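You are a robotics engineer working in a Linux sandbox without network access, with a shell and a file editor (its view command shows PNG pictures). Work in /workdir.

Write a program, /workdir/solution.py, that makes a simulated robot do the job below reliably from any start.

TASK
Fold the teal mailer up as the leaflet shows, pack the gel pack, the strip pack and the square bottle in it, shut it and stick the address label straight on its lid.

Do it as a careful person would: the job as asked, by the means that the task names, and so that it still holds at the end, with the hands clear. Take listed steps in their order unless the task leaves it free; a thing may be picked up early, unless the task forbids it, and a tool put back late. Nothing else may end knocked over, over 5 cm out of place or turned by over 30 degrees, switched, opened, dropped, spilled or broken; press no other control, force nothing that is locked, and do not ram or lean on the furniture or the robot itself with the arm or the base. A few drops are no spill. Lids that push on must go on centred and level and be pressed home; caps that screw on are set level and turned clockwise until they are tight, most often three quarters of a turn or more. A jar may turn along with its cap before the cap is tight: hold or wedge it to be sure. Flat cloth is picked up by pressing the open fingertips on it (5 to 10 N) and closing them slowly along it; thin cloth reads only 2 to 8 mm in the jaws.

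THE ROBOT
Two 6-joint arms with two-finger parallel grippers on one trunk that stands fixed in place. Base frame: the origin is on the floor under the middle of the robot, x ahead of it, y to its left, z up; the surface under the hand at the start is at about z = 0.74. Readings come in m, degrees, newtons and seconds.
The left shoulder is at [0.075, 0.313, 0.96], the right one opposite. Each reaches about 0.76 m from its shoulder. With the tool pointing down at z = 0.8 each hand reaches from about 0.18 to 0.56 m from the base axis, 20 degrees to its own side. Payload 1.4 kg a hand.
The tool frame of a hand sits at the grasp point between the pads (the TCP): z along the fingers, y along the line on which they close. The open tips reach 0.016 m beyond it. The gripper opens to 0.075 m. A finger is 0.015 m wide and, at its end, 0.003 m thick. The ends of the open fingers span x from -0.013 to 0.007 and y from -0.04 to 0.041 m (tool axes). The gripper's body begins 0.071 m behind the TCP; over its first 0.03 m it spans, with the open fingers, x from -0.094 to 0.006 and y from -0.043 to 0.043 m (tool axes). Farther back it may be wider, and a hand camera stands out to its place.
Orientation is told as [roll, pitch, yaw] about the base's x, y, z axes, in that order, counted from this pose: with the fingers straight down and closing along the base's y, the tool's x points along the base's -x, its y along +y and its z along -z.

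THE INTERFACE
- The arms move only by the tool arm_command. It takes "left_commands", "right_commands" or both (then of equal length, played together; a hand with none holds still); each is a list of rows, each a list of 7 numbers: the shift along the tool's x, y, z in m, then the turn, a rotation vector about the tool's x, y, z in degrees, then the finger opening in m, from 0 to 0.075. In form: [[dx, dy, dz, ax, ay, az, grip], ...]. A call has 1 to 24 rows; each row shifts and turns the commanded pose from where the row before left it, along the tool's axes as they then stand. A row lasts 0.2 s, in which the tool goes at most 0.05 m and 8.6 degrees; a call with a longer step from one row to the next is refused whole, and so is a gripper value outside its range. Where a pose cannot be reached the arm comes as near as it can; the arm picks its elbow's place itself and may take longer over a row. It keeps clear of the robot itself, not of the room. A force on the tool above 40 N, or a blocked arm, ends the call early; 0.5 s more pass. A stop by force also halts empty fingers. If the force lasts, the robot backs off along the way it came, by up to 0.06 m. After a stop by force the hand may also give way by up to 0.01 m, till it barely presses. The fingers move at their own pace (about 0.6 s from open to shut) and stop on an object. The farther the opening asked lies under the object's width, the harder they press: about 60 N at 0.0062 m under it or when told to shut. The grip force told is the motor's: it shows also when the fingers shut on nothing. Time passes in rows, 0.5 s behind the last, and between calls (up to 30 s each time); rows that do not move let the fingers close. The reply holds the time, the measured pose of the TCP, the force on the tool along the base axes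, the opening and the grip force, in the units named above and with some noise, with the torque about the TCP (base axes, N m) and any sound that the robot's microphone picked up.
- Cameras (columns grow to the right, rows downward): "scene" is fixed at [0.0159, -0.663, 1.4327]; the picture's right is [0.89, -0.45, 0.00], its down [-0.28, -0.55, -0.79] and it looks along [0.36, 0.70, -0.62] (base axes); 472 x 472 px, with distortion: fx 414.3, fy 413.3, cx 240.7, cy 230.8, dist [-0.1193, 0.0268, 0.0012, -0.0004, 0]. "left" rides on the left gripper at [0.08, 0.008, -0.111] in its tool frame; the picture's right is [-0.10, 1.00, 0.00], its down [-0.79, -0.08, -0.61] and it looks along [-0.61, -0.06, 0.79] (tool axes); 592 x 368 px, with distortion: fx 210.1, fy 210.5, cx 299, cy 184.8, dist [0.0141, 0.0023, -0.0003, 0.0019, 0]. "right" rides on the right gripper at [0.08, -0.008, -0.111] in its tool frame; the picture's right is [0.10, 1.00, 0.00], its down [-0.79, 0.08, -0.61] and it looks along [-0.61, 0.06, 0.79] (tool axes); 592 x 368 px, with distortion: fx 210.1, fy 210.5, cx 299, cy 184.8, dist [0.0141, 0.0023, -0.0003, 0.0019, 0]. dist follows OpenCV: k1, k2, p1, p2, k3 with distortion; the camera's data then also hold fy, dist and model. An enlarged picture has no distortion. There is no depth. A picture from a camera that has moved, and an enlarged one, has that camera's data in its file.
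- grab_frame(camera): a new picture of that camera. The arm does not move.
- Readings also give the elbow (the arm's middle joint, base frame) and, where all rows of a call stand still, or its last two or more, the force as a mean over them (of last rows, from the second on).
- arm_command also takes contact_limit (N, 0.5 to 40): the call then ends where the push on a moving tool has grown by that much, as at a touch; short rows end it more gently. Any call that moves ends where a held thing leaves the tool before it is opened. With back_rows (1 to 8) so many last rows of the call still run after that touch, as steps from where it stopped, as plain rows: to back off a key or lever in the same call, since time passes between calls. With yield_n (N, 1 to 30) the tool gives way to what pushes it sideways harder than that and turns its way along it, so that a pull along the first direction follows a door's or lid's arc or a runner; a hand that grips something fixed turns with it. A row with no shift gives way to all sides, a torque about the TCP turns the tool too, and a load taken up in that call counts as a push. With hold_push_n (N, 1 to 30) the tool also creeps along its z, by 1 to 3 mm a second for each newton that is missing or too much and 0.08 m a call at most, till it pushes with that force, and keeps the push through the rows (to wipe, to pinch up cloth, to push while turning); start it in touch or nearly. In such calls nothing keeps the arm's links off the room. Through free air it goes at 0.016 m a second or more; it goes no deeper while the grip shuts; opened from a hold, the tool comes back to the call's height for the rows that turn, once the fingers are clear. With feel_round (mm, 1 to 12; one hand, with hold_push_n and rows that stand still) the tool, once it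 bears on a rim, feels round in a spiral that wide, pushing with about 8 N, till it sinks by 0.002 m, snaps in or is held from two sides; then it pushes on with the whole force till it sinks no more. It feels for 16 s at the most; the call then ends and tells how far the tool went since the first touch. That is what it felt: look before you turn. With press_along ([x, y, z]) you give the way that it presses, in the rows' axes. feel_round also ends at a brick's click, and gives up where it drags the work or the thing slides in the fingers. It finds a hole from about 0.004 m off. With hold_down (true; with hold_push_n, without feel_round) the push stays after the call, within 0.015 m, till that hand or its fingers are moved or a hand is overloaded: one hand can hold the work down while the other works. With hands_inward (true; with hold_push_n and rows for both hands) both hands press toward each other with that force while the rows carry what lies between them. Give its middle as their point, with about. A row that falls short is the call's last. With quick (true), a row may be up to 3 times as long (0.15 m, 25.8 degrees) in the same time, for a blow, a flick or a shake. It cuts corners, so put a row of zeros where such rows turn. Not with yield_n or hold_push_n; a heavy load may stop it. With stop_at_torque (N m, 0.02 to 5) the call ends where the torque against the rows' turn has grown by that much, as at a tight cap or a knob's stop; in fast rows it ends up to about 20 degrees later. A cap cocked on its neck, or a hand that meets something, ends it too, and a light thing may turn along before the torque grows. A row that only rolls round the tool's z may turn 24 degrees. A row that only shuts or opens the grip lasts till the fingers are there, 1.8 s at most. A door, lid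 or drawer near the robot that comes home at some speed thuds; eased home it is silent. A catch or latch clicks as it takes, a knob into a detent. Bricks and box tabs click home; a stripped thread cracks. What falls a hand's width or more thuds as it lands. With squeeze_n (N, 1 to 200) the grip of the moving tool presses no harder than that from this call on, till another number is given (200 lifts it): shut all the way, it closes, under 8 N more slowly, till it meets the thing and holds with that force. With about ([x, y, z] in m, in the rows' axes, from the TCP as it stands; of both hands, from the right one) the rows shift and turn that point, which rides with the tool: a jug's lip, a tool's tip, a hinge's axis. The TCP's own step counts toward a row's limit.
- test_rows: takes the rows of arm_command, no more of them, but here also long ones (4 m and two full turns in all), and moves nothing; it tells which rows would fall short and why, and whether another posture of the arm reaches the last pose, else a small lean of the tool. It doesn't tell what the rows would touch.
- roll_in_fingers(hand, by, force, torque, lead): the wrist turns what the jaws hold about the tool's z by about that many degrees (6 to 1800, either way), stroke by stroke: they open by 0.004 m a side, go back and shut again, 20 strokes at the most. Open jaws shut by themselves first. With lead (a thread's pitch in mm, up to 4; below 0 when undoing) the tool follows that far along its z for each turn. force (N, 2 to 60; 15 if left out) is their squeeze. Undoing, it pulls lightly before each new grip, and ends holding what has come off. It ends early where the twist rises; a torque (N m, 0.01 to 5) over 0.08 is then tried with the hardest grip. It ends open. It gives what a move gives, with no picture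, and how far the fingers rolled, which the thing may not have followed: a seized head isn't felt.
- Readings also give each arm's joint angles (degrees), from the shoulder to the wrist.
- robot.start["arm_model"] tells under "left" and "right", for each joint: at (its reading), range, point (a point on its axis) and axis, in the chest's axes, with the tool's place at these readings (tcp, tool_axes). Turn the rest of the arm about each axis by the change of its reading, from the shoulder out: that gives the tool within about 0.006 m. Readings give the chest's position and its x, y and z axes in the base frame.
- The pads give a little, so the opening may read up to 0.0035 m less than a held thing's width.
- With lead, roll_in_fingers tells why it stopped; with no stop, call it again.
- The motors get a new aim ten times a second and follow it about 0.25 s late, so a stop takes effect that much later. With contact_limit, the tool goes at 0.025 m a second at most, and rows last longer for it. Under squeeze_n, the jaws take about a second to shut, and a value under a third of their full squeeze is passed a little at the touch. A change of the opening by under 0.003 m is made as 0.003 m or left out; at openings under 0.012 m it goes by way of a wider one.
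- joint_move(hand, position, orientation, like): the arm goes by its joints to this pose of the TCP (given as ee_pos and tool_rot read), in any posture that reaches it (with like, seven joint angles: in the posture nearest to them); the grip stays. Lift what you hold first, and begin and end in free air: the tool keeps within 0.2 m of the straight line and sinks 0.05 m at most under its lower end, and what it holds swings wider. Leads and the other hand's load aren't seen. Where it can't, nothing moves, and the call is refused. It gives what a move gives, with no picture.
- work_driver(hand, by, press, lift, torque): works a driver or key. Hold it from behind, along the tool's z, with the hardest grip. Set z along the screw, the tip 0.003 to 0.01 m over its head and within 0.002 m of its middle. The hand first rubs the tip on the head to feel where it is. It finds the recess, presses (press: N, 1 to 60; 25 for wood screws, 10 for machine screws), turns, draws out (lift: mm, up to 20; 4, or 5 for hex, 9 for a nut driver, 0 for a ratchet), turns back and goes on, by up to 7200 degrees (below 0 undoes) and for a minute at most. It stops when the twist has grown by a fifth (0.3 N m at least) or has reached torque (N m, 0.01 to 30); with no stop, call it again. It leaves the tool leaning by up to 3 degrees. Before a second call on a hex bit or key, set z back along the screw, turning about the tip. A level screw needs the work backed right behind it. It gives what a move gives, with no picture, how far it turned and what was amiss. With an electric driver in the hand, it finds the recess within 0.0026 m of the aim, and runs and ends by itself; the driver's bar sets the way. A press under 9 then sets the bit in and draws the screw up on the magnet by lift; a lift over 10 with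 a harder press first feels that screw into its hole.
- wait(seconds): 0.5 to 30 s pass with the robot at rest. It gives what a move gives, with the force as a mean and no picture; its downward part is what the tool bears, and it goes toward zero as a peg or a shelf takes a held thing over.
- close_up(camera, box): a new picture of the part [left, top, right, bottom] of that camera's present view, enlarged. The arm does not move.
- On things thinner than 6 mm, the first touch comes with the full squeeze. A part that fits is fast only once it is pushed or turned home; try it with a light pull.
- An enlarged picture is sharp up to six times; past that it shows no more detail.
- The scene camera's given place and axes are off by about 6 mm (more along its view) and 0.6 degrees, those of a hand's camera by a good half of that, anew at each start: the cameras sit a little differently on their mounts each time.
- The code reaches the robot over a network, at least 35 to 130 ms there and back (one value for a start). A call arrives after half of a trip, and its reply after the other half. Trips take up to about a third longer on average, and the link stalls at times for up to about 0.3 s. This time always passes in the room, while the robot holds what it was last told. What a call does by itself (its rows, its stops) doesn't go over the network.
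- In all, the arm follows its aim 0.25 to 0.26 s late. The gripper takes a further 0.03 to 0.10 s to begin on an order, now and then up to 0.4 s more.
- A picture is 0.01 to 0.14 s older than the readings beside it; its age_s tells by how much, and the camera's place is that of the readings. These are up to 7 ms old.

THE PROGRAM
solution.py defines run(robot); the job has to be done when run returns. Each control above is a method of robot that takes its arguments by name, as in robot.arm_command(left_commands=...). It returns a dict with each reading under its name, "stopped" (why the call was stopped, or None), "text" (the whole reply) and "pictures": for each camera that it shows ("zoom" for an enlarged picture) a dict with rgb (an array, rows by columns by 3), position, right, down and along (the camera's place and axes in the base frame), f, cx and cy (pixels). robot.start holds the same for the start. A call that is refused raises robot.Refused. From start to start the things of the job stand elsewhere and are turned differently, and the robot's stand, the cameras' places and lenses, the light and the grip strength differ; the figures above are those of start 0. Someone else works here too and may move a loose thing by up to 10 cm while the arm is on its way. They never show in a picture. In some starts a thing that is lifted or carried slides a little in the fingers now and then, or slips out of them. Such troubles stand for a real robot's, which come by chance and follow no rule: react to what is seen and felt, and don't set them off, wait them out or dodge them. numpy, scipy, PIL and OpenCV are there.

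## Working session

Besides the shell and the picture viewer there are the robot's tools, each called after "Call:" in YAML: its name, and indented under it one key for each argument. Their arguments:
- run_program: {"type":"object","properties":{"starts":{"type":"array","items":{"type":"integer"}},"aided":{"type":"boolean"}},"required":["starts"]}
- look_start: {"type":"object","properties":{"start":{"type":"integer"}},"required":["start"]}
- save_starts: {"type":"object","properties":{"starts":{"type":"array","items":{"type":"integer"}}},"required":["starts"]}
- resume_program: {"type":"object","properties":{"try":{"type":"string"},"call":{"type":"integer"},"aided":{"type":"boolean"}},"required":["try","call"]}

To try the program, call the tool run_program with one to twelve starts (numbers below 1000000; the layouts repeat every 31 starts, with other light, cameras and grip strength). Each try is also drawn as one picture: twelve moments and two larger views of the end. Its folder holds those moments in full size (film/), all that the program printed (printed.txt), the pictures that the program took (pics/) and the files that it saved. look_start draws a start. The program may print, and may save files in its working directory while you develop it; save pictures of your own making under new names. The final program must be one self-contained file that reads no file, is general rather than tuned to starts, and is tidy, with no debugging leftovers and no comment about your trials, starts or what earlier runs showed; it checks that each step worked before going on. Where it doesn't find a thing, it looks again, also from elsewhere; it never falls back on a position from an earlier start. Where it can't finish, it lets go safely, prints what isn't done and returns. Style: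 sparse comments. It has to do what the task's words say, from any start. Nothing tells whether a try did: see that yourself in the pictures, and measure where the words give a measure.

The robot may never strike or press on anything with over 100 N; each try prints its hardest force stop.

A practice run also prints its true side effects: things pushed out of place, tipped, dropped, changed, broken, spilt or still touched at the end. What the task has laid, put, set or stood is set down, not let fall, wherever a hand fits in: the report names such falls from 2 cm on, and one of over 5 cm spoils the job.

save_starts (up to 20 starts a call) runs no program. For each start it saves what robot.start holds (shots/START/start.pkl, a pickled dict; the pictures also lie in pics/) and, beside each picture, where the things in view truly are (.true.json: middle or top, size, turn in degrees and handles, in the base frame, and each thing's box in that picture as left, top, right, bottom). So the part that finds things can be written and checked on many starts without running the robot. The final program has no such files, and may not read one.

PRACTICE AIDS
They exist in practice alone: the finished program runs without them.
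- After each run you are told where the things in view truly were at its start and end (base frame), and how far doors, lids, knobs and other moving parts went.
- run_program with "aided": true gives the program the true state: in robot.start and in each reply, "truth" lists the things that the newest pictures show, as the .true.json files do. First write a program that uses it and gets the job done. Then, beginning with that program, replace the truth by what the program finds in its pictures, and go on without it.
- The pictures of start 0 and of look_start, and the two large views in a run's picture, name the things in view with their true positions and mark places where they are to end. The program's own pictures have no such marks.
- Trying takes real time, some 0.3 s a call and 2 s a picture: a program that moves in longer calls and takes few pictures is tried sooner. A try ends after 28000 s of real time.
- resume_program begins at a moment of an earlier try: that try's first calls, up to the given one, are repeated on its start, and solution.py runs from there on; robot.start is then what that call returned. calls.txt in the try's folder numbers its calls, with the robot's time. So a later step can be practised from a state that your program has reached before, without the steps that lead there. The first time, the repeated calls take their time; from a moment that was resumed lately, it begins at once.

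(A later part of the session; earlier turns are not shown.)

```bash
cd /workdir && cat src/f_fold.py | tail -n +291
```

```text
        self.travel(right, wall.aim(start, {'front': front}, 40, back=50), scenes[0][right])
        self.go(right, wall.aim(start, {'front': front}), rest=3)
        self.go(right, wall.aim(shifted(start, Z * 15), {'front': 55}), wall.aim(raised, {'front': 45}),
                wall.aim(raised, {'front': 30}), rest=4, speed=100)
        self.sight.expect_place(place, 5)
        shots = [self.sight.zoom('scene', np.vstack(list(self.card(scenes[1][left].folds).values())), 30),
                 self.sight.shoot('left')]
        tilt = max(range(0, 46, 2), key=lambda t: sum(shot.overlap(tipped(raised, t), {'front': 30 + t}) for shot in shots))
        taking = lid.aim(tipped(raised, tilt), {}, 60)
        self.things['shown'] = np.vstack(list(self.card(taking.folds).values()))
        self.travel(left, Aim(backed(taking.T, 85), 60))
        del self.things['shown']
        self.go(left, taking, Aim(taking.T, 0), rest=3, speed=100)
        self.body.move({right: [wall.aim(tipped(place, 16), {'front': front})],
                        left: [lid.aim(tipped(place, 16), {})]}, speed=80, rest=1)
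        self.let_go(right)
        self.travel(right, Aim(backed(held.T, 60), 0))
        snap(self, 'down', ('scene',), arm=left)
        self.body.move({right: [Aim(shifted(held.T, Z * 20), 0), Aim(held.T, 0, -Z * 4), held],
                        left: [lid.aim(tipped(place, 16), {})] + [lid.aim(place, {'back': 40})] * 2}, speed=80)
        snap(self, 'held', ('scene',), arm=left)

        def folding(back, steep=False):
            aim = lid.aim(place, {'back': back, 'lid': min(0, (115 - back) / 3)})
            slope = max(160, back + 20) if steep else back
            aim.push = self.way((0, -sin(slope), cos(slope))) / cos(slope - back)
            return aim

        effort = self.follow(left, folding, (58, 76, 92), 2, 9)
        self.follow(left, lambda back: folding(back, True), (92,), effort, 9)
        self.sight.expect('back', 90, 5)
        self.go(right, Aim(right.goal, 0), backed(right.goal, 70))
        self.park(right)
        self.follow(left, lambda back: folding(back, True), (108, 122, 134, 134), effort, 11)
        snap(self, 'over', ('scene',), arm=left)
        self.robot.wait(seconds=15)
        self.go(left, *[lid.aim(place, {'back': back}, press=8) for back in range(120, 89, -10)], rest=1)
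        self.sight.expect('back', 88, 6)
        self.sight.expect('lid', 0, 5)
        self.look(right, moved=12)
        self.grip = lid.seen(self.sight, left.at)
        log('pinch', self.grip.along, self.grip.radius, self.grip.slant)

    def holding(self, place, press=12, lift=0, back=90):
        """The hand that holds the lid or a finished side wall presses the mailer on the table."""
        folds = {'back': back, 'lid': 0} if self.grip.name == 'lid' else {self.grip.name: 90}
        aim = self.grip.aim(shifted(place @ self.misfit, Z * lift), folds)
        aim.push = -press * place[:3, :3] @ (0, cos(back), sin(back))
        return aim

    def ear_aim(self, place, s, t, angle, lean, yaw, toward, last_yaw, last_toward):
        wall, share = 'back' if t > 0 else 'front', np.clip(angle / 160, 0, 1)
        spoke, ahead = (vec(cos(a), -t * sin(a), 0) for a in (angle, angle + 90))
        leaning = about(vec(0, t * 54, HALF), X * t * (self.sight.folds[wall] - 90))
        p = vec(95, t * 54, 22) + (36 + max(0, -angle) / 4) * spoke - 7 * ahead
        p[1] = apply(leaning, p)[1]
        T = place @ sided(s, hand(p, yaw + share * (last_yaw - yaw), lean, toward + share * (last_toward - toward)))
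        name = wall + ' ear', s
        return Aim(T, 0, place[:3, :3] @ (ahead * (s, 1, 1)), {name: max(-28, angle)}, (name, wall) if angle > -40 else ())

    def ear_scenes(self, place, s, t, *stance):
        aims = [self.ear_aim(place, s, t, angle, *stance) for angle in (-52, 30, 100, 155)]
        return [{self.arm_at(s): aim} for aim in [Aim(backed(aims[0].T, 45), 0, folds=aims[0].folds)] + aims]

    def fold_ear(self, s, t):
        arm, place = self.arm_at(s), self.sight.place

        def sweeping(*stance):
            return self.ear_scenes(place, s, t, *stance)

        stance = self.plan(sweeping, self.EAR_STANCES[t], (14, 40, 40, 40, 40))
        scenes = sweeping(*stance)
        self.travel(arm, scenes[0][arm], Aim(scenes[1][arm].T, 0))
        effort = 1
        self.follow(arm, lambda angle: self.ear_aim(place, s, t, angle, *stance), (-10, 25, 60, 95, 125, 150, 150), effort, 5)
        snap(self, 'ear', (arm.name,), arm=arm)
        self.robot.wait(seconds=5)
        back = [self.ear_aim(place, s, t, angle, *stance).T for angle in (125, 95, 65)]
        self.go(arm, *back, backed(back[-1], 50))
        self.sight.expect(('back ear' if t > 0 else 'front ear', s), 85, 10)
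        snap(self, 'ear', (arm.name,), arm=arm)

    def right_front(self, s):
        """Pushes the front wall upright, so that its ear lies low enough for the side wall to close over it."""
        arm, place = self.arm_at(s), self.sight.place

        def pushing(x, yaw, lean, toward):
            return [{arm: Aim(place @ sided(s, hand((x, y, z), yaw, lean, toward)), 0, self.way((0, push, 0)), touch=touch)}
                    for y, z, push, touch in ((-80, 85, 0, ()), (-80, 38, 0, ()), (-57, 38, 2, ('front', ('front ear', s))))]

        above, before, pushed = (scene[arm] for scene in self.plan_scenes(pushing, (70, 0, 15, 130), (20, 40, 15, 50)))
        self.travel(arm, above, before)
        self.go(arm, pushed, speed=60, rest=3)
        snap(self, 'pushed', (arm.name,), arm=arm)
        self.go(arm, before, above)
        snap(self, 'left', (arm.name,), arm=arm)

    def side_aim(self, place, s, stage, y, pitch, table=ROLL):
        x, z, roll, grip, outer, rest = (np.interp(stage, 10 * np.arange(len(table)), column) for column in table.T)
        R = turn(Y * roll) @ turn(X * pitch * min(1, stage / 40)) @ turn(Z * 90) @ DOWN
        T = place @ sided(s, pose(vec(x, y, z) + turn(Y * roll) @ X * grip / 2, R))
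        push = vec(-s, 0, 0) if stage < 65 else vec(-s / 2, 0, -1) if stage < 75 else -Z
        return Aim(T, grip, place[:3, :3] @ push, {('outer', s): outer, ('top', s): rest / 2, ('inner', s): rest / 2},
                   side_parts(s))

    def side_scenes(self, place, s, *stance):
        return [{self.arm_at(s): self.side_aim(place, s, stage, *stance)} for stage in (0, 40, 70, 110)]

    def roll_side(self, s):
        arm, holder, place, table = self.arm_at(s), self.arm_at(-s), self.sight.place, self.ROLL

        def rolling(*stance):
            return self.side_scenes(place, s, *stance)

        def aim_at(stage):
            return self.side_aim(self.sight.place, s, stage, *stance, table)

        stance = self.plan(rolling, (0, 30), (12, 15))
        self.travel(arm, Aim(shifted(aim_at(0).T, Z * 30), 0), aim_at(0).T)
        self.go(holder, self.holding(place, 0, 55 if self.grip.name == 'lid' else 35), rest=1)
        self.go(arm, aim_at(10).T, speed=80)
        self.go(holder, self.holding(place, 0), self.holding(place))
        snap(self, 'under', (arm.name,), arm=arm)
        effort = self.follow(arm, aim_at, (20, 30, 40), 1.5, 8)
        for _ in range(4):
            effort = self.steer(arm, aim_at, (50, 60, 70), effort, 10, sure=False)
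            if arm.lag < 9:
                self.follow(arm, aim_at, (80, 90, 100), min(effort, 4), 4)
            snap(self, 'rolled', (arm.name,), arm=arm)
            if arm.lag < 12 and self.latch_side(arm, s, aim_at(100).T, aim_at(110).T, stance[1]):
                return
            table, effort = self.ROLL_AGAIN, 2
            self.go(arm, Aim(arm.at, 50), Aim(shifted(arm.at, Z * (TABLE + 95 - arm.at[2, 3])), 50), squeeze_n=200)
            self.go(arm, Aim(shifted(aim_at(40).T, Z * 45), 75), Aim(aim_at(40).T, 75))
        raise Failure('a side wall does not click home')

    def latch_side(self, arm, s, low, high, pitch):
        """Squeezes the double wall, rising so that its tabs ride over the floor, and works them into their slots."""
        clicks = self.body.clicks
        for _ in range(3):
            self.go(arm, Aim(low, 35))
            self.go(arm, Aim(high, 14), speed=14)
            self.go(arm, Aim(high, 0), rest=3)
            snap(self, 'shut', (arm.name,), arm=arm)
            if arm.width < 10.5:
                break
        else:
            return False
        self.go(arm, Aim(arm.at, 0), rest=3, squeeze_n=3.5)
        for push in (7, 12, 16):
            if arm.at[2, 3] > TABLE + 12:
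                self.go(arm, Aim(arm.at, 0, -Z * push), rest=2)
        snap(self, 'slid', (arm.name,), arm=arm)
        self.go(arm, Aim(arm.at, 0), Aim(arm.at, 36), rest=2, squeeze_n=200)
        x = abs(apply(inv(self.sight.place), arm.at[:3, 3])[0]) - 2
        top = self.sight.place @ sided(s, pose((x, 0, 62), turn(X * pitch) @ turn(Z * 90) @ DOWN))
        self.go(arm, Aim(shifted(top, Z * 16), 36), Aim(shifted(top, Z * 16), 0), rest=2)
        self.go(arm, shifted(top, Z * 5), top, speed=25)
        for push in (3, 7, 11, 15):
            if self.body.clicks < clicks + 2 and arm.at[2, 3] > TABLE + 50:
                self.go(arm, Aim(top, 0, -Z * push), rest=2)
                log('press', push, self.body.clicks - clicks, state(self, arm))
        self.go(arm, top, shifted(top, Z * 20))
        snap(self, 'pressed', (arm.name,), arm=arm)
        return self.body.clicks > clicks

    def take_side(self, s):
        """The hand takes its finished side wall, and the other hand lets go."""
        arm, place = self.arm_at(s), self.sight.place

        def taking(along, slant):
            pinch = Pinch(('outer', s), 1, along, 32, slant)
            return [{arm: pinch.aim(place, {('outer', s): 90}, 36, back=back)} for back in (45, 0)]

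        along, slant = self.plan(taking, (-5, -25), (15, 20))
        self.travel(arm, *[scene[arm] for scene in taking(along, slant)])
        self.grip, self.misfit = Pinch(('outer', s), 1, along, 32, slant), np.eye(4)
        self.go(arm, self.holding(place, 0), self.holding(place, 0), rest=2)
        self.go(arm, self.holding(place))
        snap(self, 'taken', (arm.name,), arm=arm)
        self.let_go(self.other(arm), 40, 85)
        self.park(self.other(arm))

    def carry(self, holder, place, back=90):
        """The holding hand takes the mailer to a place; the other looks where it has got to."""
        start = self.sight.place
        change = inv(start) @ place
        if np.linalg.norm(change[:2, 3]) > 8 or abs(bearing(change[:, 0])) > 3:
            self.go(holder, *[self.holding(blend(start, place, t), 0, 6) for t in np.linspace(0, 1, 6)], rest=1)
            self.go(holder, self.holding(place, 2), self.holding(place))
            self.sight.expect_place(place, 8)
        held = self.sight.place @ self.misfit
        self.go(holder, self.holding(self.sight.place, back=back), rest=1)
        self.sight.expect('back', min(back, 87), 5)
        self.look(self.other(holder), moved=7)
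        self.misfit = inv(self.sight.place) @ held

    def fold_side(self, s):
        arm, holder = self.arm_at(s), self.arm_at(-s)
        leaning = 76 if self.grip.name == 'lid' else 90

        def tucking(*there):
            return [{**scene, holder: self.holding(flat(*there), back=leaning)} for t in (-1, 1)
                    for scene in self.ear_scenes(flat(*there), s, t, *self.EAR_STANCES[t])[1::3]]

        def rolling(pitch, *there):
            return [{**scene, holder: self.holding(flat(*there))} for scene in self.side_scenes(flat(*there), s, 0, pitch)[::3]]

        there = self.plan(tucking, (max(self.edge + 85, 360), -10 * s, -90 + 15 * s), (50, 140, 25))
        self.carry(holder, flat(*there), leaning)
        for t in (-1, 1):
            self.fold_ear(s, t)
        self.go(holder, self.holding(self.sight.place), rest=1)
        self.sight.expect('back', 90, 4)
        self.right_front(s)
        save(self, f'ears{s}')
        there = self.plan(rolling, (30, *there), (15, 60, 160, 25))[1:]
        if np.linalg.norm(there[:2] - self.sight.place[:2, 3]) > 25:
            self.park(arm)
        self.carry(holder, flat(*there))
        self.roll_side(s)
        for name in side_parts(s):
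            self.sight.expect(name, {'top': 82, 'inner': 98}.get(name[0], 90), 1)
        self.sight.expect('front', 88, 2)

    def fold_sides(self):
        self.fold_side(1)
        self.take_side(1)
        save(self, 'right')
        self.fold_side(-1)
        self.sight.expect('front', 90, 1)
        self.park(self.left)
        self.carry(self.right, flat(max(self.edge + 50, 390), 0, -90))
        self.let_go(self.right, 36, 50)
        self.park(self.right)
        self.look(self.left, self.right, moved=6)
```

```bash
cd /workdir && cat src/g_lid.py src/h_pack.py src/j_label.py
```

```text
# ---------------------------------------------------------------- the lid

class Comb:
    """A hand that comes over a crease: one fingertip folds the panel toward the other, which stays behind the lid."""

    def __init__(self, name, flip, along, slant):
        self.name, self.flip, self.along, self.slant = name, flip, along, slant

    def aim(self, frame, angle, radius, tilt, width, back=0, **folds):
        _, at, out, _ = PANELS[self.name]
        side = abs(np.cross(out, Z))
        inward, closing = Z * cos(angle) - out * sin(angle), Z * cos(tilt) + out * sin(tilt)
        z = (Z * sin(tilt) - out * cos(tilt)) * cos(self.slant) - side * sin(self.slant)
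        tip = at + side * self.along + radius * (out * cos(angle) + Z * sin(angle)) - HALF * inward
        tip = tip - closing * (width / 2 + 3 * (inward @ closing > 0))
        T = frame @ pose(tip, np.c_[np.cross(self.flip * closing, z), self.flip * closing, z])
        return Aim(backed(T, back), width, frame[:3, :3] @ inward, {**folds, self.name: max(0, angle)},
                   family('lid') if angle > -10 else ())


class Closer(Folder):
    # The fold, the fingertip's distance from the crease, the hand's tilt and its opening.
    WING = np.array([(-25, 35, 15, 14), (5, 33, 15, 14), (45, 31, 12, 30), (90, 30, 5, 50), (125, 30, 0, 44),
                     (155, 31, 0, 27), (176, 31, 0, 7)], float)
    FLAP = np.array([(-22, 45, 15, 24), (5, 44, 15, 24), (45, 42, 15, 44), (85, 38, 25, 58), (113, 35, 35, 50)], float)
    AJAR, CORNER = 18, 38

    def lid_frame(self, angle):
        return self.sight.place @ frames({'back': self.sight.folds['back'], 'lid': angle})['lid']

    def hold_lid(self, arm, frame, inset, widths):
        """Checks the pinch on the lid and presses the mailer down with it; from now on the hand tells where the lid is."""
        if not widths[0] < arm.width < widths[1]:
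            raise Failure('the fingers have missed the lid')
        frame = frame @ pose(Z * (apply(inv(frame), arm.at[:3, 3])[2] - HALF - inset))
        self.anchor = arm.name, inv(arm.at) @ frame
        self.go(arm, Aim(arm.at, 0, -Z * 12), rest=1)

    def held_lid(self):
        """Renews the mailer's place and the lid's fold from the hand that holds the lid."""
        name, offset = self.anchor
        T = getattr(self, name).at
        normal, (x, _, z) = (T @ offset)[:3, 2], inv(offset)[:3, 3]
        angle, yaw = np.degrees(np.arcsin(-normal[2])), bearing(normal) + 90
        on_lid = T[:3, 3] - normal * (z - HALF)
        across = 54 - (on_lid[2] - TABLE - 58 - HALF) * np.tan(np.radians(angle))
        self.sight.expect_place(flat(*(on_lid - turn(Z * yaw) @ (x, across, 0))[:2], yaw), 4)
        self.sight.expect('back', 90, 1)
        self.sight.expect('lid', angle, 3)
        return self.lid_frame(angle)

    def comb_aim(self, comb, table, stage, frame, **more):
        return comb.aim(frame, *(np.interp(stage, 10 * np.arange(len(table)), column) for column in table.T), **more)

    def take_lid(self, arm):
        s, place = arm.side, self.sight.place

        def taking(flip, along, slant):
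            pinch = Pinch('lid', flip, -s * along, 86, -s * slant)
            return [{arm: pinch.aim(place, {'back': self.sight.folds['back'], 'lid': 0}, 40, back=back)} for back in (75, 0)]

        before, there = (scene[arm] for scene in self.plan_scenes(taking, (55, 35), (20, 25), SIGNS[1]))
        self.travel(arm, before, there)
        self.go(arm, Aim(there.T, 0), rest=3)
        self.hold_lid(arm, self.lid_frame(0), 0, (1, 4.5))

    def fold_wing(self, s):
        """Folds a wing flat on the lid and keeps both pinched."""
        arm, upright = self.arm_at(s), self.held_lid()

        def combing(*stance):
            comb = Comb(('wing', s), *stance)
            aims = [self.comb_aim(comb, self.WING, stage, upright, back=back) for stage, back in ((0, 40), (0, 0), (30, 0), (60, 0))]
            if s < 0:
                aims.append(self.comb_aim(comb, self.WING, 60, self.lid_frame(self.AJAR), lid=self.AJAR, flap=116))
                aims[-1].touch = ['lid', comb.name]
            return [{arm: aim} for aim in aims]

        def aim_at(stage):
            return self.comb_aim(comb, self.WING, stage, self.held_lid())

        stance = self.plan(combing, (162, 35), (12, 20), SIGNS[1])
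        comb = Comb(('wing', s), *stance)
        self.travel(arm, combing(*stance)[0][arm], aim_at(0).T)
        effort = 3
        for stages in ((12, 16), (20, 25, 30), (40, 50)):
            effort = self.steer(arm, aim_at, stages, effort, 7)
            snap(self, f'wing{stages[-1]}', (arm.name,), arm=arm)
        self.go(arm, Aim(arm.goal, 0), Aim(aim_at(60).T, 0), rest=3)
        snap(self, 'squeezed', (arm.name,), arm=arm)
        self.sight.expect(('wing', s), 172, 3)
        self.hold_lid(arm, self.held_lid(), 2, (3.5, 11))
        self.held_lid()
        log(err(self))

    def leave_wing(self, s):
        arm = self.arm_at(s)
        self.go(arm, Aim(arm.at, 0), Aim(arm.at, 24), rest=2)
        ahead = self.way((0, -1, 0))
        self.go(arm, Aim(shifted(backed(arm.goal, 15), ahead * 12), 50), Aim(shifted(backed(arm.goal, 50), ahead * 20), 70),
                Aim(shifted(backed(arm.goal, 95), ahead * 20), 70), speed=80)
        self.sight.expect(('wing', s), 101, 5)
        snap(self, 'wing', (arm.name,), arm=arm)

    def corner_aim(self, comb, lid):
        """The corner of lid and flap, held between the fingertips and pushed toward the table."""
        aim = comb.aim(self.lid_frame(lid), *self.FLAP[-1, :3], self.CORNER, lid=lid)
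        aim.push = self.way((0, sin(max(0, lid - 30)), -cos(max(0, lid - 30))))
        return aim

    def fold_flap(self):
        arm, holder = self.right, self.left
        grasp = inv(self.held_lid()) @ holder.at
        self.go(holder, *[Aim(self.lid_frame(a) @ grasp, 0, -Z * 12) for a in (self.AJAR / 2, self.AJAR)], speed=60, rest=1)
        ajar = self.held_lid()
        snap(self, 'ajar', ('right',), arm=self.left)

        def aim_at(stage):
            return self.comb_aim(comb, self.FLAP, stage, self.held_lid())

        def combing(*stance):
            comb = Comb('flap', *stance)
            aims = [self.comb_aim(comb, self.FLAP, k, ajar, back=back) for k, back in ((0, 20), (0, 0), (40, 0))]
            return [{arm: aim} for aim in aims] + [{arm: self.corner_aim(comb, 68), holder: Aim(self.rest_pose(holder), 0)}]

        stance = self.plan(combing, (20, 15), (25, 25), SIGNS[1])
        comb = Comb('flap', *stance)
        self.travel(arm, combing(*stance)[0][arm], aim_at(0).T)
        effort = 6
        for stages in ((12, 16), (20, 25), (30, 35), (40,)):
            effort = self.steer(arm, aim_at, stages, effort, 11)
            snap(self, f'flap{stages[-1]}', (arm.name,), arm=arm)
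            log(err(self))
        self.sight.expect('flap', 112, 4)
        corner = self.corner_aim(comb, self.sight.folds['lid'])
        self.go(arm, Aim(corner.T, corner.grip, arm.push), speed=20, rest=2)
        self.go(arm, Aim(corner.T, corner.grip, corner.push * 6))
        snap(self, 'corner', (arm.name,), arm=arm)
        return comb

    def shut(self, comb):
        arm, place = self.right, self.sight.place
        effort = 6
        for lid in (28, 36, 44, 52, 58, 64, 69):
            effort = self.follow(arm, lambda lid: self.corner_aim(comb, lid), (lid,), effort, 9)
            snap(self, f'lid{lid}', ('left',), arm=arm)
        save(self, 'tucked')
        start = self.corner_aim(comb, 69)
        for lid, lean, width, push in ((69, 17, 58, 4), (72, 34, 75, 4), (81, 34, 75, 5), (90, 34, 75, 6), (90, 34, 75, 10)):
            R = turn(self.way(-X) * lean) @ start.T[:3, :3]
            tip = apply(self.lid_frame(lid), (comb.along, 183, -1))
            self.go(arm, Aim(pose(tip + R[:, 1] * comb.flip * width / 2, R), width, -Z * push), speed=50, rest=1)
            snap(self, f'down{lid}', ('left',), arm=arm)
        self.robot.wait(seconds=10)
        self.go(arm, shifted(arm.goal, Z * 60), rest=3)
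        snap(self, 'free', ('scene', 'left'), arm=arm)


# ---------------------------------------------------------------- the things to pack

# Where each lies in the mailer, and how the hand leans as it sets it down.
SLOTS = {BOTTLE: (flat(44, 3, 90, 3), 30), GEL: (flat(-24, 1, 0, 3), 0), STRIPS: (flat(-24, 1, 0, 20), 0)}
CLEAR_FROM = 335


def grasp(name, place, flip, lean):
    """The fingertips across a thing that lies at this place."""
    height = SIZES[name][2]
    tip = max(6, height / 2 - 4)
    return place @ hand((cos(flip) * (0.65 * height - tip) * np.tan(np.radians(lean)), 0, tip), flip, lean)


class Packer(Closer):
    def pick_aims(self, name, place, *stance):
        T, wide = grasp(name, place, *stance), min(75, SIZES[name][1] + 30)
        return [Aim(in_reach(self.left, backed(T, 75)), wide), Aim(T, wide, touch=(name,)),
                Aim(shifted(T, Z * 38), SIZES[name][1], touch=(name,))]

    def holds(self, name):
        return -5 < self.left.width - SIZES[name][1] < 3

    def spot(self, name):
        """Looks again from where the left hand is; tells whether the thing still lies where it was."""
        arm, old = self.left, self.places[name]
        shot = self.sight.shoot(arm.name)
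        self.finder.sort_pixels(shot)
        keep_shots(self, 'spot', [shot])
        if not self.find(name, [shot], old):
            self.park(arm)
            shots = self.overview([arm])
            for shot in shots:
                self.finder.sort_pixels(shot)
            if not self.find(name, shots):
                raise Failure(f'the {name} is not to be seen')
            return False
        change = inv(old) @ self.places[name]
        if abs(bearing(change[:, 0])) > 90:
            self.note_thing(name, self.places[name] @ flat(0, 0, 180, 0))
        return np.linalg.norm(change[:2, 3]) < 20 and abs(wrap(bearing(change[:, 0]), 180)) < 15

    def pick(self, name, *stance):
        arm = self.left
        self.travel(arm, self.pick_aims(name, self.places[name], *stance)[0], rest=1)
        if not self.spot(name):
            return False
        above, there, lifted = self.pick_aims(name, self.places[name], *stance)
        self.go(arm, Aim(backed(there.T, 35), there.grip), there, speed=90, rest=1)
        self.go(arm, Aim(there.T, 0), rest=6, squeeze_n=10)
        log('picked', name, arm.width, state(self, arm))
        if self.holds(name):
            self.go(arm, Aim(lifted.T, 0), speed=80)
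        if not self.holds(name):
            self.go(arm, Aim(arm.goal, there.grip), above, squeeze_n=200)
            return False
        del self.things[name]
        return True

    def put_down(self, name, place, T, play):
        """Lowers the held thing till it rests, lets go and draws back."""
        arm = self.left
        self.go(arm, shifted(T, Z * 10), speed=70, rest=1)
        kept = self.holds(name)
        self.go(arm, Aim(T, 0, -Z * 1.5), speed=25, rest=1)
        self.go(arm, Aim(T, SIZES[name][1] + play), rest=3, squeeze_n=200)
        self.go(arm, backed(T, 30), backed(T, 85), speed=90)
        self.note_thing(name, place)
        return kept

    def in_the_way(self, name):
        place = self.places[name]
        return self.things[name][:, 1].min() < CLEAR_FROM or np.hypot(place[0, 3] - 60, place[1, 3] - 300) > 510

    def free_spots(self, name):
        """Places beside the work, the nearest first."""
        others = cKDTree(np.vstack([points for other, points in self.things.items() if other != name])[:, :2])
        spots, start = [], self.places[name]
        for x, y, yaw in block(np.arange(max(self.edge + 45, 290), 540, 15), np.arange(380, 520, 15), range(0, 360, 30)):
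            spot = flat(x, y, yaw)
            corners = apply(spot, corners_of(name))
            if corners[:, 1].min() > CLEAR_FROM + 15 and corners[:, 0].min() > self.edge + 15 and np.hypot(x - 60, y - 300) < 490:
                gap = others.query(solid(spot, SIZES[name], 25)[:, :2])[0].min()
                spots.append((np.linalg.norm((spot - start)[:2, 3]) / 5 + abs(wrap(yaw - bearing(start[:, 0]))) / 4
                              + 10 * max(0, 45 - gap) - y / 4, x, y, yaw))
        return [flat(*spot[1:]) for spot in sorted(spots)]

    def pull_near(self, name):
        """Hooks the shut fingertips behind a thing that lies too far out to be grasped, and draws it nearer."""
        arm = self.left

        def pulling(side, yaw, lean, beyond):
            place = self.places[name]
            out = unit((place[:3, 3] - (60, 300, 0)) * (1, 1, 0))
            across = place[:3, 1] * np.sign(place[:3, 1] @ out)
            T = hand(place[:3, 3] + across * (SIZES[name][1] / 2 + beyond) + Z * 7, bearing(out) + side * yaw, lean, bearing(out))
            drawn = shifted(T, -unit(across + out) * (beyond + 60))
            over = shifted(T, Z * (SIZES[name][2] + 8) - out * 10)
            return [{arm: aim} for aim in (Aim(in_reach(arm, backed(over, 50)), 0), Aim(over, 0), Aim(T, 0),
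                                           Aim(drawn, 0, touch=(name,)), Aim(shifted(drawn, Z * 55 + out * 5), 0, touch=(name,)))]

        stance = self.plan(pulling, (40, 42, 32), (50, 20, 22), SIGNS[1])
        self.travel(arm, pulling(*stance)[0][arm], rest=1)
        if self.spot(name):
            self.go(arm, *[scene[arm] for scene in pulling(*stance)[1:]], speed=70, rest=1)
            self.go(arm, in_reach(arm, backed(arm.goal, 50)), rest=1)
            self.note_thing(name, shifted(self.places[name], unit((vec(60, 300, TABLE) - self.places[name][:3, 3])) * 55))
            self.spot(name)

    def set_aside(self, name):
        arm = self.left
        for _ in range(7):
            if not self.in_the_way(name):
                return
            spots = self.free_spots(name)

            def moving(k, flip, lean):
                return [{arm: aim} for place in (self.places[name], spots[k]) for aim in self.pick_aims(name, place, flip, lean)]

            try:
                k, *stance = self.plan(moving, (10,), (40,), [(k, flip) for k in (0, 3, 10, 30) for flip in (0, 180)])
            except NoRoom:
                self.pull_near(name)
                continue
            if self.pick(name, *stance):
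                _, there, lifted = self.pick_aims(name, spots[k], *stance)
                self.go(arm, *joint_line(arm, arm.goal, lifted.T), speed=120)
                if not self.put_down(name, spots[k], there.T, 25):
                    self.spot(name)
        raise Failure(f'the {name} cannot be moved aside')

    def pack(self, name):
        arm, (slot, lean) = self.left, SLOTS[name]

        def ends(flip, turned, lean):
            place = self.sight.place @ slot @ flat(0, 0, flip + turned, 0)
            return place, grasp(name, place, flip, lean)

        def packing(flip, turned, lean):
            T, width = ends(flip, turned, lean)[1], SIZES[name][1]
            return [{arm: aim} for aim in self.pick_aims(name, self.places[name], flip, lean)
                    + [Aim(shifted(T, Z * 75), width), Aim(T, width, touch=[*SLOTS, *NAMES])]]

        for _ in range(4):
            flip, turned, lean = self.plan(packing, (lean,), (6,), [(flip, 0) for flip in (0, 180)])
            if self.pick(name, flip, lean):
                self.look(self.right, moved=6)
                place, T = ends(flip, turned, lean)
                over = shifted(T, Z * 75)
                side = shifted(over, self.way(-X) * 130 + self.way(-Y) * 20)
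                self.go(arm, *joint_line(arm, arm.goal, shifted(arm.goal, Z * 35)), speed=120)
                self.go(arm, *joint_line(arm, arm.goal, side), over, speed=120, rest=1)
                snap(self, 'over', ('left', 'right'), arm=arm)
                self.go(arm, backed(T, 30), speed=70)
                kept = self.put_down(name, place, T, 8)
                snap(self, 'packed', ('left',), arm=arm)
                log('packed', name, off(name, place))
                if kept:
                    return
                self.spot(name)
        raise Failure(f'the {name} cannot be packed')


# ---------------------------------------------------------------- the label

LID_TOP = 58.5


class Corner:
    """A pinch on a corner of the label's free edge. The label's y runs from that edge to the top of the text."""

    def __init__(self, side, flip, slant, bend):
        self.side, self.flip, self.slant, self.bend = side, flip, slant, bend

    def aim(self, label, grip=0, back=0, bend=None, shift=(0, 0)):
        R = turn(X * -(self.bend if bend is None else bend))
        y, z = R @ Z * self.flip, R @ vec(-sin(self.slant), cos(self.slant), 0)
        tip = vec(33 * self.side, shift[0] - 15, shift[1]) - R @ Y * 16
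        return Aim(backed(label @ pose(tip, np.c_[np.cross(y, z), y, z]), back), grip, touch=(LABEL, 'lid'))

    def reaching(self, label, back):
        """The open fingers level with the label's free edge."""
        aim = self.aim(label, 28, shift=(0, -16 * sin(self.bend)))
        aim.T = shifted(aim.T, label[:3, :3] @ vec(sin(self.slant), -cos(self.slant), 0) * back)
        return aim

    def peeling(self, label):
        return [self.aim(label, bend=max(bend, self.bend), shift=shift)
                for bend, shift in ((45, (0, 3)), (55, (10, 22)), (55, (25, 50)), (50, (30, 85)))]

    def sloping(self, label, height):
        """The label held straight, its far edge this high over where it is to lie."""
        return self.aim(shifted(label, Z * height) @ about(Y * 46, X * -self.bend), bend=0)


class Labeller(Packer):
    def stick_label(self):
        arm, helper, label = self.right, self.left, self.label
        lid = self.sight.place @ pose(Z * LID_TOP)

        def labelling(*stance):
            corner = Corner(*stance)
            return [{arm: aim} for aim in (corner.reaching(label, 45), corner.reaching(label, 0), corner.peeling(label)[-1],
                                           corner.sloping(lid, 15), corner.aim(lid, 12), corner.aim(lid, 12, 45))]

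        corner = Corner(*self.plan(labelling, (20, 30), (50, 14), [(s, f) for s in (1, -1) for f in (1, -1)]))

        def helping(yaw, lean, toward, height):
            T = hand(apply(lid, (-15 * corner.side, 15, 0)), yaw, lean, toward)
            return [{helper: Aim(backed(T, height), 0), arm: corner.sloping(lid, 15)},
                    {helper: Aim(T, 0, -Z * 6, touch=('lid',)), arm: corner.aim(lid, 12, 20)}]

        watching, pressing = (scene[helper] for scene in self.plan_scenes(helping, (-45, 20, -45, 90), (60, 20, 60, 20)))
        self.travel(helper, watching)
        self.travel(arm, corner.reaching(label, 45), rest=2)
        self.pic('before', label, ('right',))
        self.go(arm, corner.reaching(label, 0), speed=60, rest=2)
        self.go(arm, corner.aim(label, shift=(0, -3)), rest=3)
        for aim in corner.peeling(label):
            self.go(arm, aim, speed=30)
            self.pic('peel', label, ('left',))
        self.travel(arm, corner.sloping(lid, 50), corner.sloping(lid, 15), speed=100, rest=2)
        self.pic('hover', lid, ('scene', 'left', 'right'))
        save(self, 'hover')
        self.go(arm, corner.sloping(lid, 0), speed=25, rest=2)
        self.pic('touch', lid, ('left',))
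        self.go(arm, corner.aim(lid, shift=(0, 1)), speed=25, rest=2)
        self.pic('laid', lid, ('left',))
        self.go(helper, backed(pressing.T, 12), rest=1)
        self.go(helper, pressing.T, pressing, speed=30)
        self.go(arm, corner.aim(lid, 12, shift=(0, 6)), rest=3)
        self.pic('open', lid, ('left',))
        self.go(arm, corner.aim(lid, 12, 45, shift=(0, 6)), speed=40)
        self.pic('out', lid, ('left',))
        self.park(arm)
        self.go(helper, backed(pressing.T, 15), speed=60)
        for y in (1, 0, -1):
            for x in (-1, 0, 1)[::1 if y else -1]:
                T = pose(apply(lid, (31 * x, 31 * y, 0)), pressing.T)
                self.go(helper, shifted(T, Z * 12), T, Aim(T, 0, -Z * 6), Aim(T, 0, -Z * 6), T, shifted(T, Z * 12), speed=60)
        self.go(helper, watching, rest=2)
        self.pic('done', lid, ('left', 'scene'))


class Job(Labeller):
    pass
```

```bash
cd /workdir && cat src/d_sight.py src/d_things.py | cut -c1-200
```

```text
# ---------------------------------------------------------------- seeing

CELL = 4.0
GRID = np.dstack(np.meshgrid(np.arange(-150, 1100, CELL), np.arange(-750, 750, CELL), TABLE, indexing='ij'))


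def stencil(outlines, yaw):
    size = int(np.linalg.norm(np.vstack(outlines)[:, :2], axis=1).max() / CELL) + 2
    out = np.zeros((2 * size + 1, 2 * size + 1), 'f4')
    for outline in outlines:
        corners = (outline @ turn(Z * yaw).T)[:, 1::-1] / CELL + size
        cv2.fillConvexPoly(out, cv2.convexHull(np.round(corners).astype('i4')), 1)
    return out


def mean_under(layer, mask):
    return cv2.filter2D(layer.astype('f4'), -1, mask / mask.sum(), borderType=cv2.BORDER_CONSTANT)


def best_place(scores, step):
    """The best score and its place, where scores(yaw) rates each cell of the grid."""
    score, (j, i), yaw = max((*cv2.minMaxLoc(scores(yaw))[1::2], yaw) for yaw in range(0, 360, step))
    return score, flat(*GRID[i, j, :2], yaw)


def given_pose(picture):
    u, _, v = np.linalg.svd(np.array([picture['right'], picture['down'], picture['along']]).T)
    return pose(np.array(picture['position']) * 1000, u @ v)


def sample(image, uv):
    uv = np.clip(uv, -50, 5000).astype('f4')
    grid = uv if uv.ndim == 3 else uv[None]
    out = cv2.remap(image, grid[..., 0], grid[..., 1], cv2.INTER_LINEAR, borderMode=cv2.BORDER_REPLICATE)
    return out if uv.ndim == 3 else out[0]


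class Shot:
    def __init__(self, camera, picture, body):
        self.camera, self.picture = camera, picture
        self.rgb = np.asarray(picture['rgb'], 'f4')
        r, g, b = cv2.split(self.rgb)
        self.teal = g - r - np.maximum(0, b - g)
        self.light = (r + g + b) / 3
        self.card = (cv2.blur(self.teal, (3, 3)) > 0.2 * cv2.blur(g, (3, 3)) + 3).astype('f4')
        self.vote = self.card - ((r > 1.1 * b) & (self.light > 80))
        self.given = given_pose(picture)
        self.hands = {arm.name: (arm.read, arm.width) for arm in (body.left, body.right)}
        self.T = self.given

    def project(self, points, T=None):
        c = self.picture
        d = apply(inv(self.T if T is None else T), points)
        z = np.maximum(d[..., 2], 1)
        x, y = d[..., 0] / z, d[..., 1] / z
        k1, k2, p1, p2, _ = c.get('dist', [0] * 5)
        r2 = np.minimum(x * x + y * y, 3.5)
        g = 1 + k1 * r2 + k2 * r2 * r2
        return np.stack([c['f'] * (x * g + 2 * p1 * x * y + p2 * (r2 + 2 * np.minimum(x * x, 4))) + c['cx'],
                         c.get('fy', c['f']) * (y * g + p1 * (r2 + 2 * np.minimum(y * y, 4)) + 2 * p2 * x * y)
                         + c['cy']], -1)

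    def rays(self, uv):
        c = self.picture
        K = np.array([[c['f'], 0, c['cx']], [0, c.get('fy', c['f']), c['cy']], [0, 0, 1]])
        xy = cv2.undistortPoints(np.asarray(uv, float).reshape(-1, 1, 2), K, np.array(c.get('dist', [0.0] * 5)))[:, 0]
        return np.c_[xy, np.ones(len(xy))] @ self.T[:3, :3].T

    def on_level(self, uv, z):
        d = self.rays(uv)
        return self.T[:3, 3] + d * ((z - self.T[2, 3]) / d[:, 2:])

    def overlap(self, place, folds):
        """How well the mailer, placed and folded like this, would cover the teal in the picture and not the table."""
        mask = np.zeros(self.teal.shape, 'u1')
        for name, T in frames(folds).items():
            corners = apply(place @ T, PANELS[name][3])
            if apply(inv(self.T), corners)[:, 2].min() > 20:
                cv2.fillConvexPoly(mask, np.round(self.project(corners)).astype('i4'), 1)
        return (self.vote * mask).sum() / max(self.card.sum(), 0.05 * mask.size)

    def within(self, uv, border=4):
        h, w = self.teal.shape
        return (uv[..., 0] > border) & (uv[..., 0] < w - border) & (uv[..., 1] > border) & (uv[..., 1] < h - border)


def through_card(eye, points, placed, own):
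    """Which points are hidden from the eye by another panel."""
    hidden = np.zeros(len(points), bool)
    for k, name in enumerate(NAMES):
        back = inv(placed[k])
        e, p = apply(back, eye), apply(back, points)
        t = (HALF - e[2]) / (p[:, 2] - e[2] + 1e-9)
        hit = e[:2] + t[:, None] * (p - e)[:, :2]
        corners = PANELS[name][3][:, :2]
        along = unit(np.roll(corners, -1, 0) - corners)
        normal = np.c_[along[:, 1], -along[:, 0]]
        inside = (hit @ normal.T - (corners * normal).sum(1)).max(1) < 2
        hidden |= inside & (t > 0) & (t < 1) & (own != k)
    return hidden


class Sight:
    """Keeps one estimate of the joint offsets, the camera mounts, the mailer's place and its folds."""
    BIAS = {'left': slice(0, 6), 'right': slice(6, 12)}
    MOUNT = {'left': slice(12, 18), 'right': slice(18, 24), 'scene': slice(24, 30)}
    PLACE, FOLDS, SIZE = slice(30, 36), slice(36, 52), 52
    PLAY = vec(0.17, 0.1, 0.15, 0.2, 0.12, 0.25)

    def __init__(self, robot, body):
        self.robot, self.body = robot, body
        self.x = np.zeros(self.SIZE)
        spread = [1, 1, 1, 2, 2, 2.5] * 2 + [3, 3, 3, 0.4, 0.4, 0.4] * 2 + [7, 7, 12, 0.7, 0.7, 0.7] + [0.01] * 22
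        self.P = np.diag(np.square(spread))
        self.mount = {name: inv(getattr(body, name).read) @ given_pose(robot.start['pictures'][name]) for name in SIDE}

    def place_of(self, x):
        px, py, yaw, lift, *tilt = x[self.PLACE]
        return flat(px, py, yaw, TABLE + lift) @ pose(R=turn((*tilt, 0)))

    @property
    def place(self):
        return self.place_of(self.x)

    @property
    def folds(self):
        return dict(zip(CREASES, self.x[self.FOLDS]))

    def reset(self, i, value, spread):
        self.P[i, :] = self.P[:, i] = 0
        self.x[i], self.P[i, i] = value, spread ** 2

    def expect(self, name, angle, spread):
        self.reset(self.FOLDS.start + CREASES.index(name), angle, spread)

    def expect_place(self, T, spread):
        for k, (value, scale) in enumerate(((T[0, 3], 1), (T[1, 3], 1), (bearing(T[:, 0]), 0.5))):
            self.reset(self.PLACE.start + k, value, spread * scale)

    def camera_of(self, shot, x, play=0):
        m = x[self.MOUNT[shot.camera]]
        fix = pose(m[:3], turn(m[3:]))
        if shot.camera == 'scene':
            return shot.given @ fix
        hand = getattr(self.body, shot.camera).to_true(shot.hands[shot.camera][0], x[self.BIAS[shot.camera]] + play)
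        return hand @ self.mount[shot.camera] @ fix

    def shoot(self, camera, box=None):
        if box is None:
            picture = self.robot.grab_frame(camera=camera)['pictures'][camera]
        else:
            picture = self.robot.close_up(camera=camera, box=[int(v) for v in box])['pictures']['zoom']
        shot = Shot(camera, picture, self.body)
        shot.T = self.camera_of(shot, self.x)
        return shot

    def zoom(self, camera, points, margin=8):
        """An enlarged picture around these points."""
        whole = Shot(camera, self.robot.start['pictures'][camera], self.body)
        uv = whole.project(points, self.camera_of(whole, self.x))
        size = np.array(whole.teal.shape[::-1])
        low, high = np.clip(uv.min(0) - margin, 0, size), np.clip(uv.max(0) + margin, 0, size)
        span = size * max(((high - low) / size).max(), 0.17)
        if span[0] > 0.85 * size[0]:
            return self.shoot(camera)
        corner = np.clip((low + high - span) / 2, 0, size - span)
        return self.shoot(camera, [*corner, *(corner + span)])

    def hand_mask(self, shot, grow=5):
        mask = np.zeros(shot.teal.shape, 'u1')
        for name, (read, width) in shot.hands.items():
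            T = getattr(self.body, name).to_true(read)
            for k, part in enumerate(CASING + fingers(width)):
                points = apply(T, part)
                if (name != shot.camera or k not in (1, 2, 3)) and apply(inv(shot.T), points)[:, 2].min() > 5:
                    cv2.fillConvexPoly(mask, cv2.convexHull(np.clip(shot.project(points), -3e3, 3e3).astype('i4')), 1)
        return cv2.dilate(mask, np.ones((grow, grow), 'u1')).astype('f4')

    def keep(self, x, P):
        self.x, self.P = x[:self.SIZE].copy(), P[:self.SIZE, :self.SIZE].copy()
        for name in SIDE:
            getattr(self.body, name).bias = self.x[self.BIAS[name]].copy()

    def see_fingertips(self, arm):
        """Finds how the camera sits on its mount from the tips of the open fingers."""
        tips = np.array([(4.5, s * (arm.width / 2 + 1), 0) for s in (1, -1)])
        shot = self.zoom(arm.name, apply(arm.at, tips), 30)
        level = np.percentile(shot.rgb[..., 1], 70)
        dark = cv2.morphologyEx((cv2.blur(shot.rgb[..., 1], (3, 3)) < 0.6 * level).astype('u1'), cv2.MORPH_OPEN,
                                np.ones((5, 5), 'u1'))
        _, blobs = cv2.connectedComponents(dark)
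        seen = []
        for tip in tips:
            end, root = shot.project(apply(arm.at, [tip, tip + (-4, np.sign(tip[1]) * 3, -28)]))
            u, v = np.clip(root, 0, np.array(dark.shape[::-1]) - 1).astype(int)
            pixels = np.argwhere(blobs == blobs[v, u])[:, ::-1]
            reach = pixels @ unit(end - root)
            seen.append(pixels[reach > reach.max() - 3].mean(0) + 2 * unit(end - root))
            if not dark[v, u] or np.linalg.norm(seen[-1] - end) > 0.085 * shot.picture['f']:
                return False

        def miss(x):
            return (shot.project(apply(arm.to_true(arm.read, x[self.BIAS[arm.name]]), tips),
                                 self.camera_of(shot, x)) - seen).ravel() / 1.5

        J = np.array([(miss(self.x + d) - miss(self.x)) * 100 for d in np.eye(self.SIZE) / 100]).T
        S = np.linalg.inv(J @ self.P @ J.T + np.eye(4))
        if miss(self.x) @ S @ miss(self.x) > 25:
            return False
        gain = self.P @ J.T @ S
        self.keep(self.x - gain @ miss(self.x), self.P - gain @ J @ self.P)
        return True

    def find_blank(self, shots):
        """Searches the whole table for the flat blank; returns the share of it that was seen."""
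        votes = [sample(shot.vote, uv) * shot.within(uv) for shot in shots for uv in [shot.project(GRID)]]
        votes = sum(votes) / np.maximum(sum(map(abs, votes)), 1)
        outlines = [panel[3] for panel in PANELS.values()]
        score, place = best_place(lambda yaw: mean_under(votes, stencil(outlines, yaw)), 3)
        self.expect_place(place, 20)
        return score

    def panels_of(self, x):
        place = self.place_of(x)
        return np.array([place @ T for T in frames(dict(zip(CREASES, x[self.FOLDS]))).values()])

    def match_edges(self, shot, placed, reach):
        """Pairs visible points of the cut edges with edges in the picture."""
        eye = shot.T[:3, 3]
        T = placed[EDGE_PANEL]
        world = np.einsum('nij,nj->ni', T[:, :3, :3], EDGE_AT) + T[:, :3, 3]
        face = np.sign(((eye - world) * T[:, :3, 2]).sum(1))[:, None] * HALF
        local, world = EDGE_AT + face * Z, world + face * T[:, :3, 2]
        out = np.einsum('nij,nj->ni', T[:, :3, :3], EDGE_OUT)
        uv = shot.project(world)
        along = shot.project(world + np.cross(T[:, :3, 2], out)) - uv
        n = unit(np.c_[along[:, 1], -along[:, 0]])
        n *= np.sign(((shot.project(world + out) - uv) * n).sum(1))[:, None]
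        ok = shot.within(uv) & ~through_card(eye, world, placed, EDGE_PANEL) & (sample(shot.masked, uv) < 0.5)
        steps = np.arange(-reach, reach + 0.1, 0.5)
        line, d = uv[:, None] + n[:, None] * steps[:, None], n[:, None]
        drop = sample(shot.teal, line - d) - sample(shot.teal, line + d)
        fair = (sample(shot.card, line - 2.5 * d) > 0.5) & (sample(shot.card, line + 2.5 * d) < 0.5) \
            & (sample(shot.masked, line + 2 * d) < 0.5) & shot.within(line)
        k = (drop * fair * (1 - 0.4 * abs(steps) / reach)).argmax(1)
        peak = (drop * fair)[np.arange(len(k)), k]
        w = np.maximum(drop - peak[:, None] / 2, 0) * (abs(steps - steps[k][:, None]) < 2)
        found = uv + n * ((w * steps).sum(1) / (w.sum(1) + 1e-9))[:, None]
        shown = ok.sum()
        ok &= peak > 8
        return EDGE_PANEL[ok], local[ok], found[ok], n[ok], shown

    def fit(self, shots, reaches=(10, 7, 5, 3, 3)):
        """Fits the estimate to the pictures; returns the share of the visible outline that agrees."""
        size = self.SIZE + 6 * len(shots)
        x = prior = np.r_[self.x, np.zeros(size - self.SIZE)]
        weight = np.diag(np.r_[np.zeros(self.SIZE), np.tile(self.PLAY, len(shots)) ** -2.0])
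        weight[:self.SIZE, :self.SIZE] = np.linalg.inv(self.P)

        def cameras(x):
            return [self.camera_of(shot, x, play) for shot, play in zip(shots, x[self.SIZE:].reshape(-1, 6))]

        def misses(eyes, placed):
            out = []
            for shot, eye, (k, local, found, n, _) in zip(shots, eyes, pairs):
                world = np.einsum('nij,nj->ni', placed[k, :3, :3], local) + placed[k, :3, 3]
                out.append(((shot.project(world, eye) - found) * n).sum(1))
            return np.concatenate(out)

        for shot, eye in zip(shots, cameras(x)):
            shot.T = eye
            shot.masked = self.hand_mask(shot)
        for reach in reaches:
            eyes, placed = cameras(x), self.panels_of(x)
            for shot, eye in zip(shots, eyes):
                shot.T = eye
            pairs = [self.match_edges(shot, placed, reach) for shot in shots]
            r = misses(eyes, placed)
            J = np.array([(misses(eyes, self.panels_of(x + d)) if self.PLACE.start <= i < self.SIZE else
                           misses(cameras(x + d), placed)) - r for i, d in enumerate(np.eye(size) / 100)]).T * 100
            step = np.zeros(size)
            for scale in (reach, reach / 2, reach / 4, reach / 5):
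                w = 1 / (1 + ((r + J @ step) / scale) ** 2) / (0.6 * reach) ** 2
                H = weight + J.T @ (J * w[:, None])
                step = -np.linalg.solve(H, weight @ (x - prior) + J.T @ (w * r))
            x = x + step
        for shot, eye in zip(shots, cameras(x)):
            shot.T = eye
        share = (abs(r + J @ step) < 1.5).sum() / max(40, sum(pair[4] for pair in pairs))
        if share > 0.4:
            self.keep(x, np.linalg.inv(H))
        return share


# ---------------------------------------------------------------- seeing the other things

GEL, STRIPS, BOTTLE, LABEL = 'gel pack', 'strip pack', 'square bottle', 'address label'
SIZES = {GEL: vec(90, 48, 17), STRIPS: vec(85, 36, 17), BOTTLE: vec(85, 30, 30), LABEL: vec(92, 92, 0)}
FEEDER_TOP = 75.0
# What fills a thing's outline, and a colour that covers at least this share of a part of it.
LOOKS = {GEL: ('thing', 'blue', block((-45, 45), (-24, 24), (0,)), 0.35),
         STRIPS: ('thing', 'yellow', block((-42, 42), (-18, 18), (0,)), 0.15),
         BOTTLE: ('thing', 'blue', block((26, 42), (-10, 10), (0,)), 0.5),
         LABEL: ('white', 'dark', block((-50, 50), (54, 90), (0,)), 0.8)}


def corners_of(name, margin=0):
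    x, y, z = SIZES[name]
    return block((-x / 2 - margin, x / 2 + margin), (-y / 2 - margin, y / 2 + margin), (0, z))


def morph(mask, operation, size):
    return cv2.morphologyEx(mask.astype('u1'), operation, cv2.getStructuringElement(cv2.MORPH_ELLIPSE, (size, size))) > 0


def climb(score, count, steps=(4, 2, 1, 0.4)):
    """Offsets that raise the score as far as ever smaller steps can."""
    x = np.zeros(count)
    best = score(x)
    for step in steps:
        for _ in range(12):
            value, tried = max(((score(x + d), x + d) for d in np.vstack([np.eye(count), -np.eye(count)]) * step),
                               key=lambda pair: pair[0])
            if value <= best:
                break
            best, x = value, tried
    return x


class Finder:
    """Finds things by their colours, which are judged against the table's."""

    def __init__(self, sight):
        self.sight, self.tints = sight, {}

    def sort_pixels(self, shot):
        shot.T = self.sight.camera_of(shot, self.sight.x)
        shot.masked = self.sight.hand_mask(shot, 9)
        rgb = cv2.blur(shot.rgb, (3, 3)) + 6
        uv = np.mgrid[4:rgb.shape[1]:8, 4:rgb.shape[0]:8].reshape(2, -1).T
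        (x, y, _), (r, g, b) = shot.on_level(uv, TABLE).T, rgb[uv[:, 1], uv[:, 0]].T
        bare = (shot.rays(uv)[:, 2] < 0) & (abs(x - 500) < 150) & (abs(y) < 550) & (r > 1.1 * b) & (b > 0.55 * r) & (g > 80)
        if bare.sum() > 150 or shot.camera not in self.tints and bare.any():
            self.tints[shot.camera] = np.median(np.c_[r, g, b][bare], 0)
        r, g, b = cv2.split(np.log(rgb / self.tints.get(shot.camera, (190, 175, 150))).astype('f4'))
        table = (abs(b - r) < 0.11) & (abs(b - g) < 0.11) & (g > -0.8)
        teal = (g - r > 0.45) & (b - g < 0.38)
        shot.kinds = {'table': morph(table, cv2.MORPH_OPEN, 5), 'thing': morph(~(table | teal), cv2.MORPH_OPEN, 5),
                      'blue': (b - g > 0.38) & (b - r > 0.55), 'yellow': g - b > 0.3, 'dark': (g < -0.7) & ~teal,
                      'white': morph(morph((b - r > 0.11) & (g - r < 0.3) & (g > -0.3), cv2.MORPH_OPEN, 3),
                                     cv2.MORPH_CLOSE, 9)}

    def from_above(self, shots, height, *kinds):
        """For each kind of pixel, how much of it the pictures show at the cells of a level."""
        sums, total = np.zeros((len(kinds), *GRID.shape[:2]), 'f4'), 1e-12
        for shot in shots:
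            uv, ray = shot.project(GRID + Z * height), shot.T[:3, 3] - GRID - Z * height
            weight = shot.within(uv) * (1 - sample(shot.masked, uv)) * ray[..., 2] ** 2 / (ray ** 2).sum(2) ** 2
            sums += [weight * sample(shot.kinds[kind].astype('f4'), uv) for kind in kinds]
            total = total + weight
        return sums / total

    def search(self, name, shots, allowed, known):
        """How well the thing shows at its best place among the allowed cells, and that place."""
        filling, colour, part, share = LOOKS[name]
        low = FEEDER_TOP if name == LABEL else 0
        filled, coloured = self.from_above(shots, low + 0.7 * SIZES[name][2], filling, colour)
        for other, place in known.items():
            if other != name:
                near = (abs(apply(inv(place), GRID)[..., :2]) < SIZES[other][:2] / 2 + 2).all(2)
                filled[near] = coloured[near] = 0

        def scores(yaw):
            inner, outer = ([corners_of(name, margin)] for margin in (6, 14))
            rim = stencil(outer, yaw)
            hole = stencil(inner, yaw)
            rim -= np.pad(hole, (len(rim) - len(hole)) // 2)
            return (allowed * mean_under(filled, stencil([corners_of(name, -3)], yaw)) * (1 - mean_under(filled, rim))
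                    * np.minimum(1, mean_under(coloured, stencil([part], yaw)) / share))

        score, place = best_place(scores, 10)
        return score, shifted(place, Z * low)

    def refine(self, name, shots, place, free=(0, 1, 5), points=None):
        """Moves the thing's outline onto its pixels, by these of its shifts and turns."""
        points = corners_of(name) if points is None else points
        values = [(2 * shot.kinds[LOOKS[name][0]] - 1) * (1 - shot.masked) for shot in shots]

        def moved(offsets):
            x = np.zeros(6)
            x[list(free)] = offsets
            return place @ pose(x[:3], turn(x[3:]))

        def score(offsets):
            total = 0
            for shot, value in zip(shots, values):
                mask = np.zeros(value.shape, 'u1')
                uv = np.clip(shot.project(apply(moved(offsets), points)), -2000, 2000)
                cv2.fillConvexPoly(mask, cv2.convexHull((uv * 16).astype('i4')), 1, shift=4)
                total += cv2.mean(value, mask)[0] * cv2.countNonZero(mask)
            return total

        return moved(climb(score, len(free)))

    def free_table(self, shots):
        """The x of the table's near edge, and points along the other borders of its free part."""
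        bare = morph(np.any([self.from_above([shot], 0, 'table')[0] > 0.9 for shot in shots], 0), cv2.MORPH_OPEN, 5)
        starts = GRID[(bare & (GRID[..., 0] > 160)).argmax(0), 0, 0]
        edge = np.median(starts[abs(abs(GRID[0, :, 1]) - 400) < 130])
        card = apply(self.sight.place, np.vstack(list(POINTS.values())))
        covered = np.zeros(bare.shape, bool)
        covered[tuple(((card - GRID[0, 0])[:, :2] / CELL).astype(int).T)] = True
        _, parts = cv2.connectedComponents(morph(bare | covered, cv2.MORPH_CLOSE, 21).astype('u1'))
        free = parts == np.bincount(parts[covered]).argmax()
        return edge, GRID[morph(free, cv2.MORPH_DILATE, 3) & ~free & (GRID[..., 0] > edge + 30)][::3]
```

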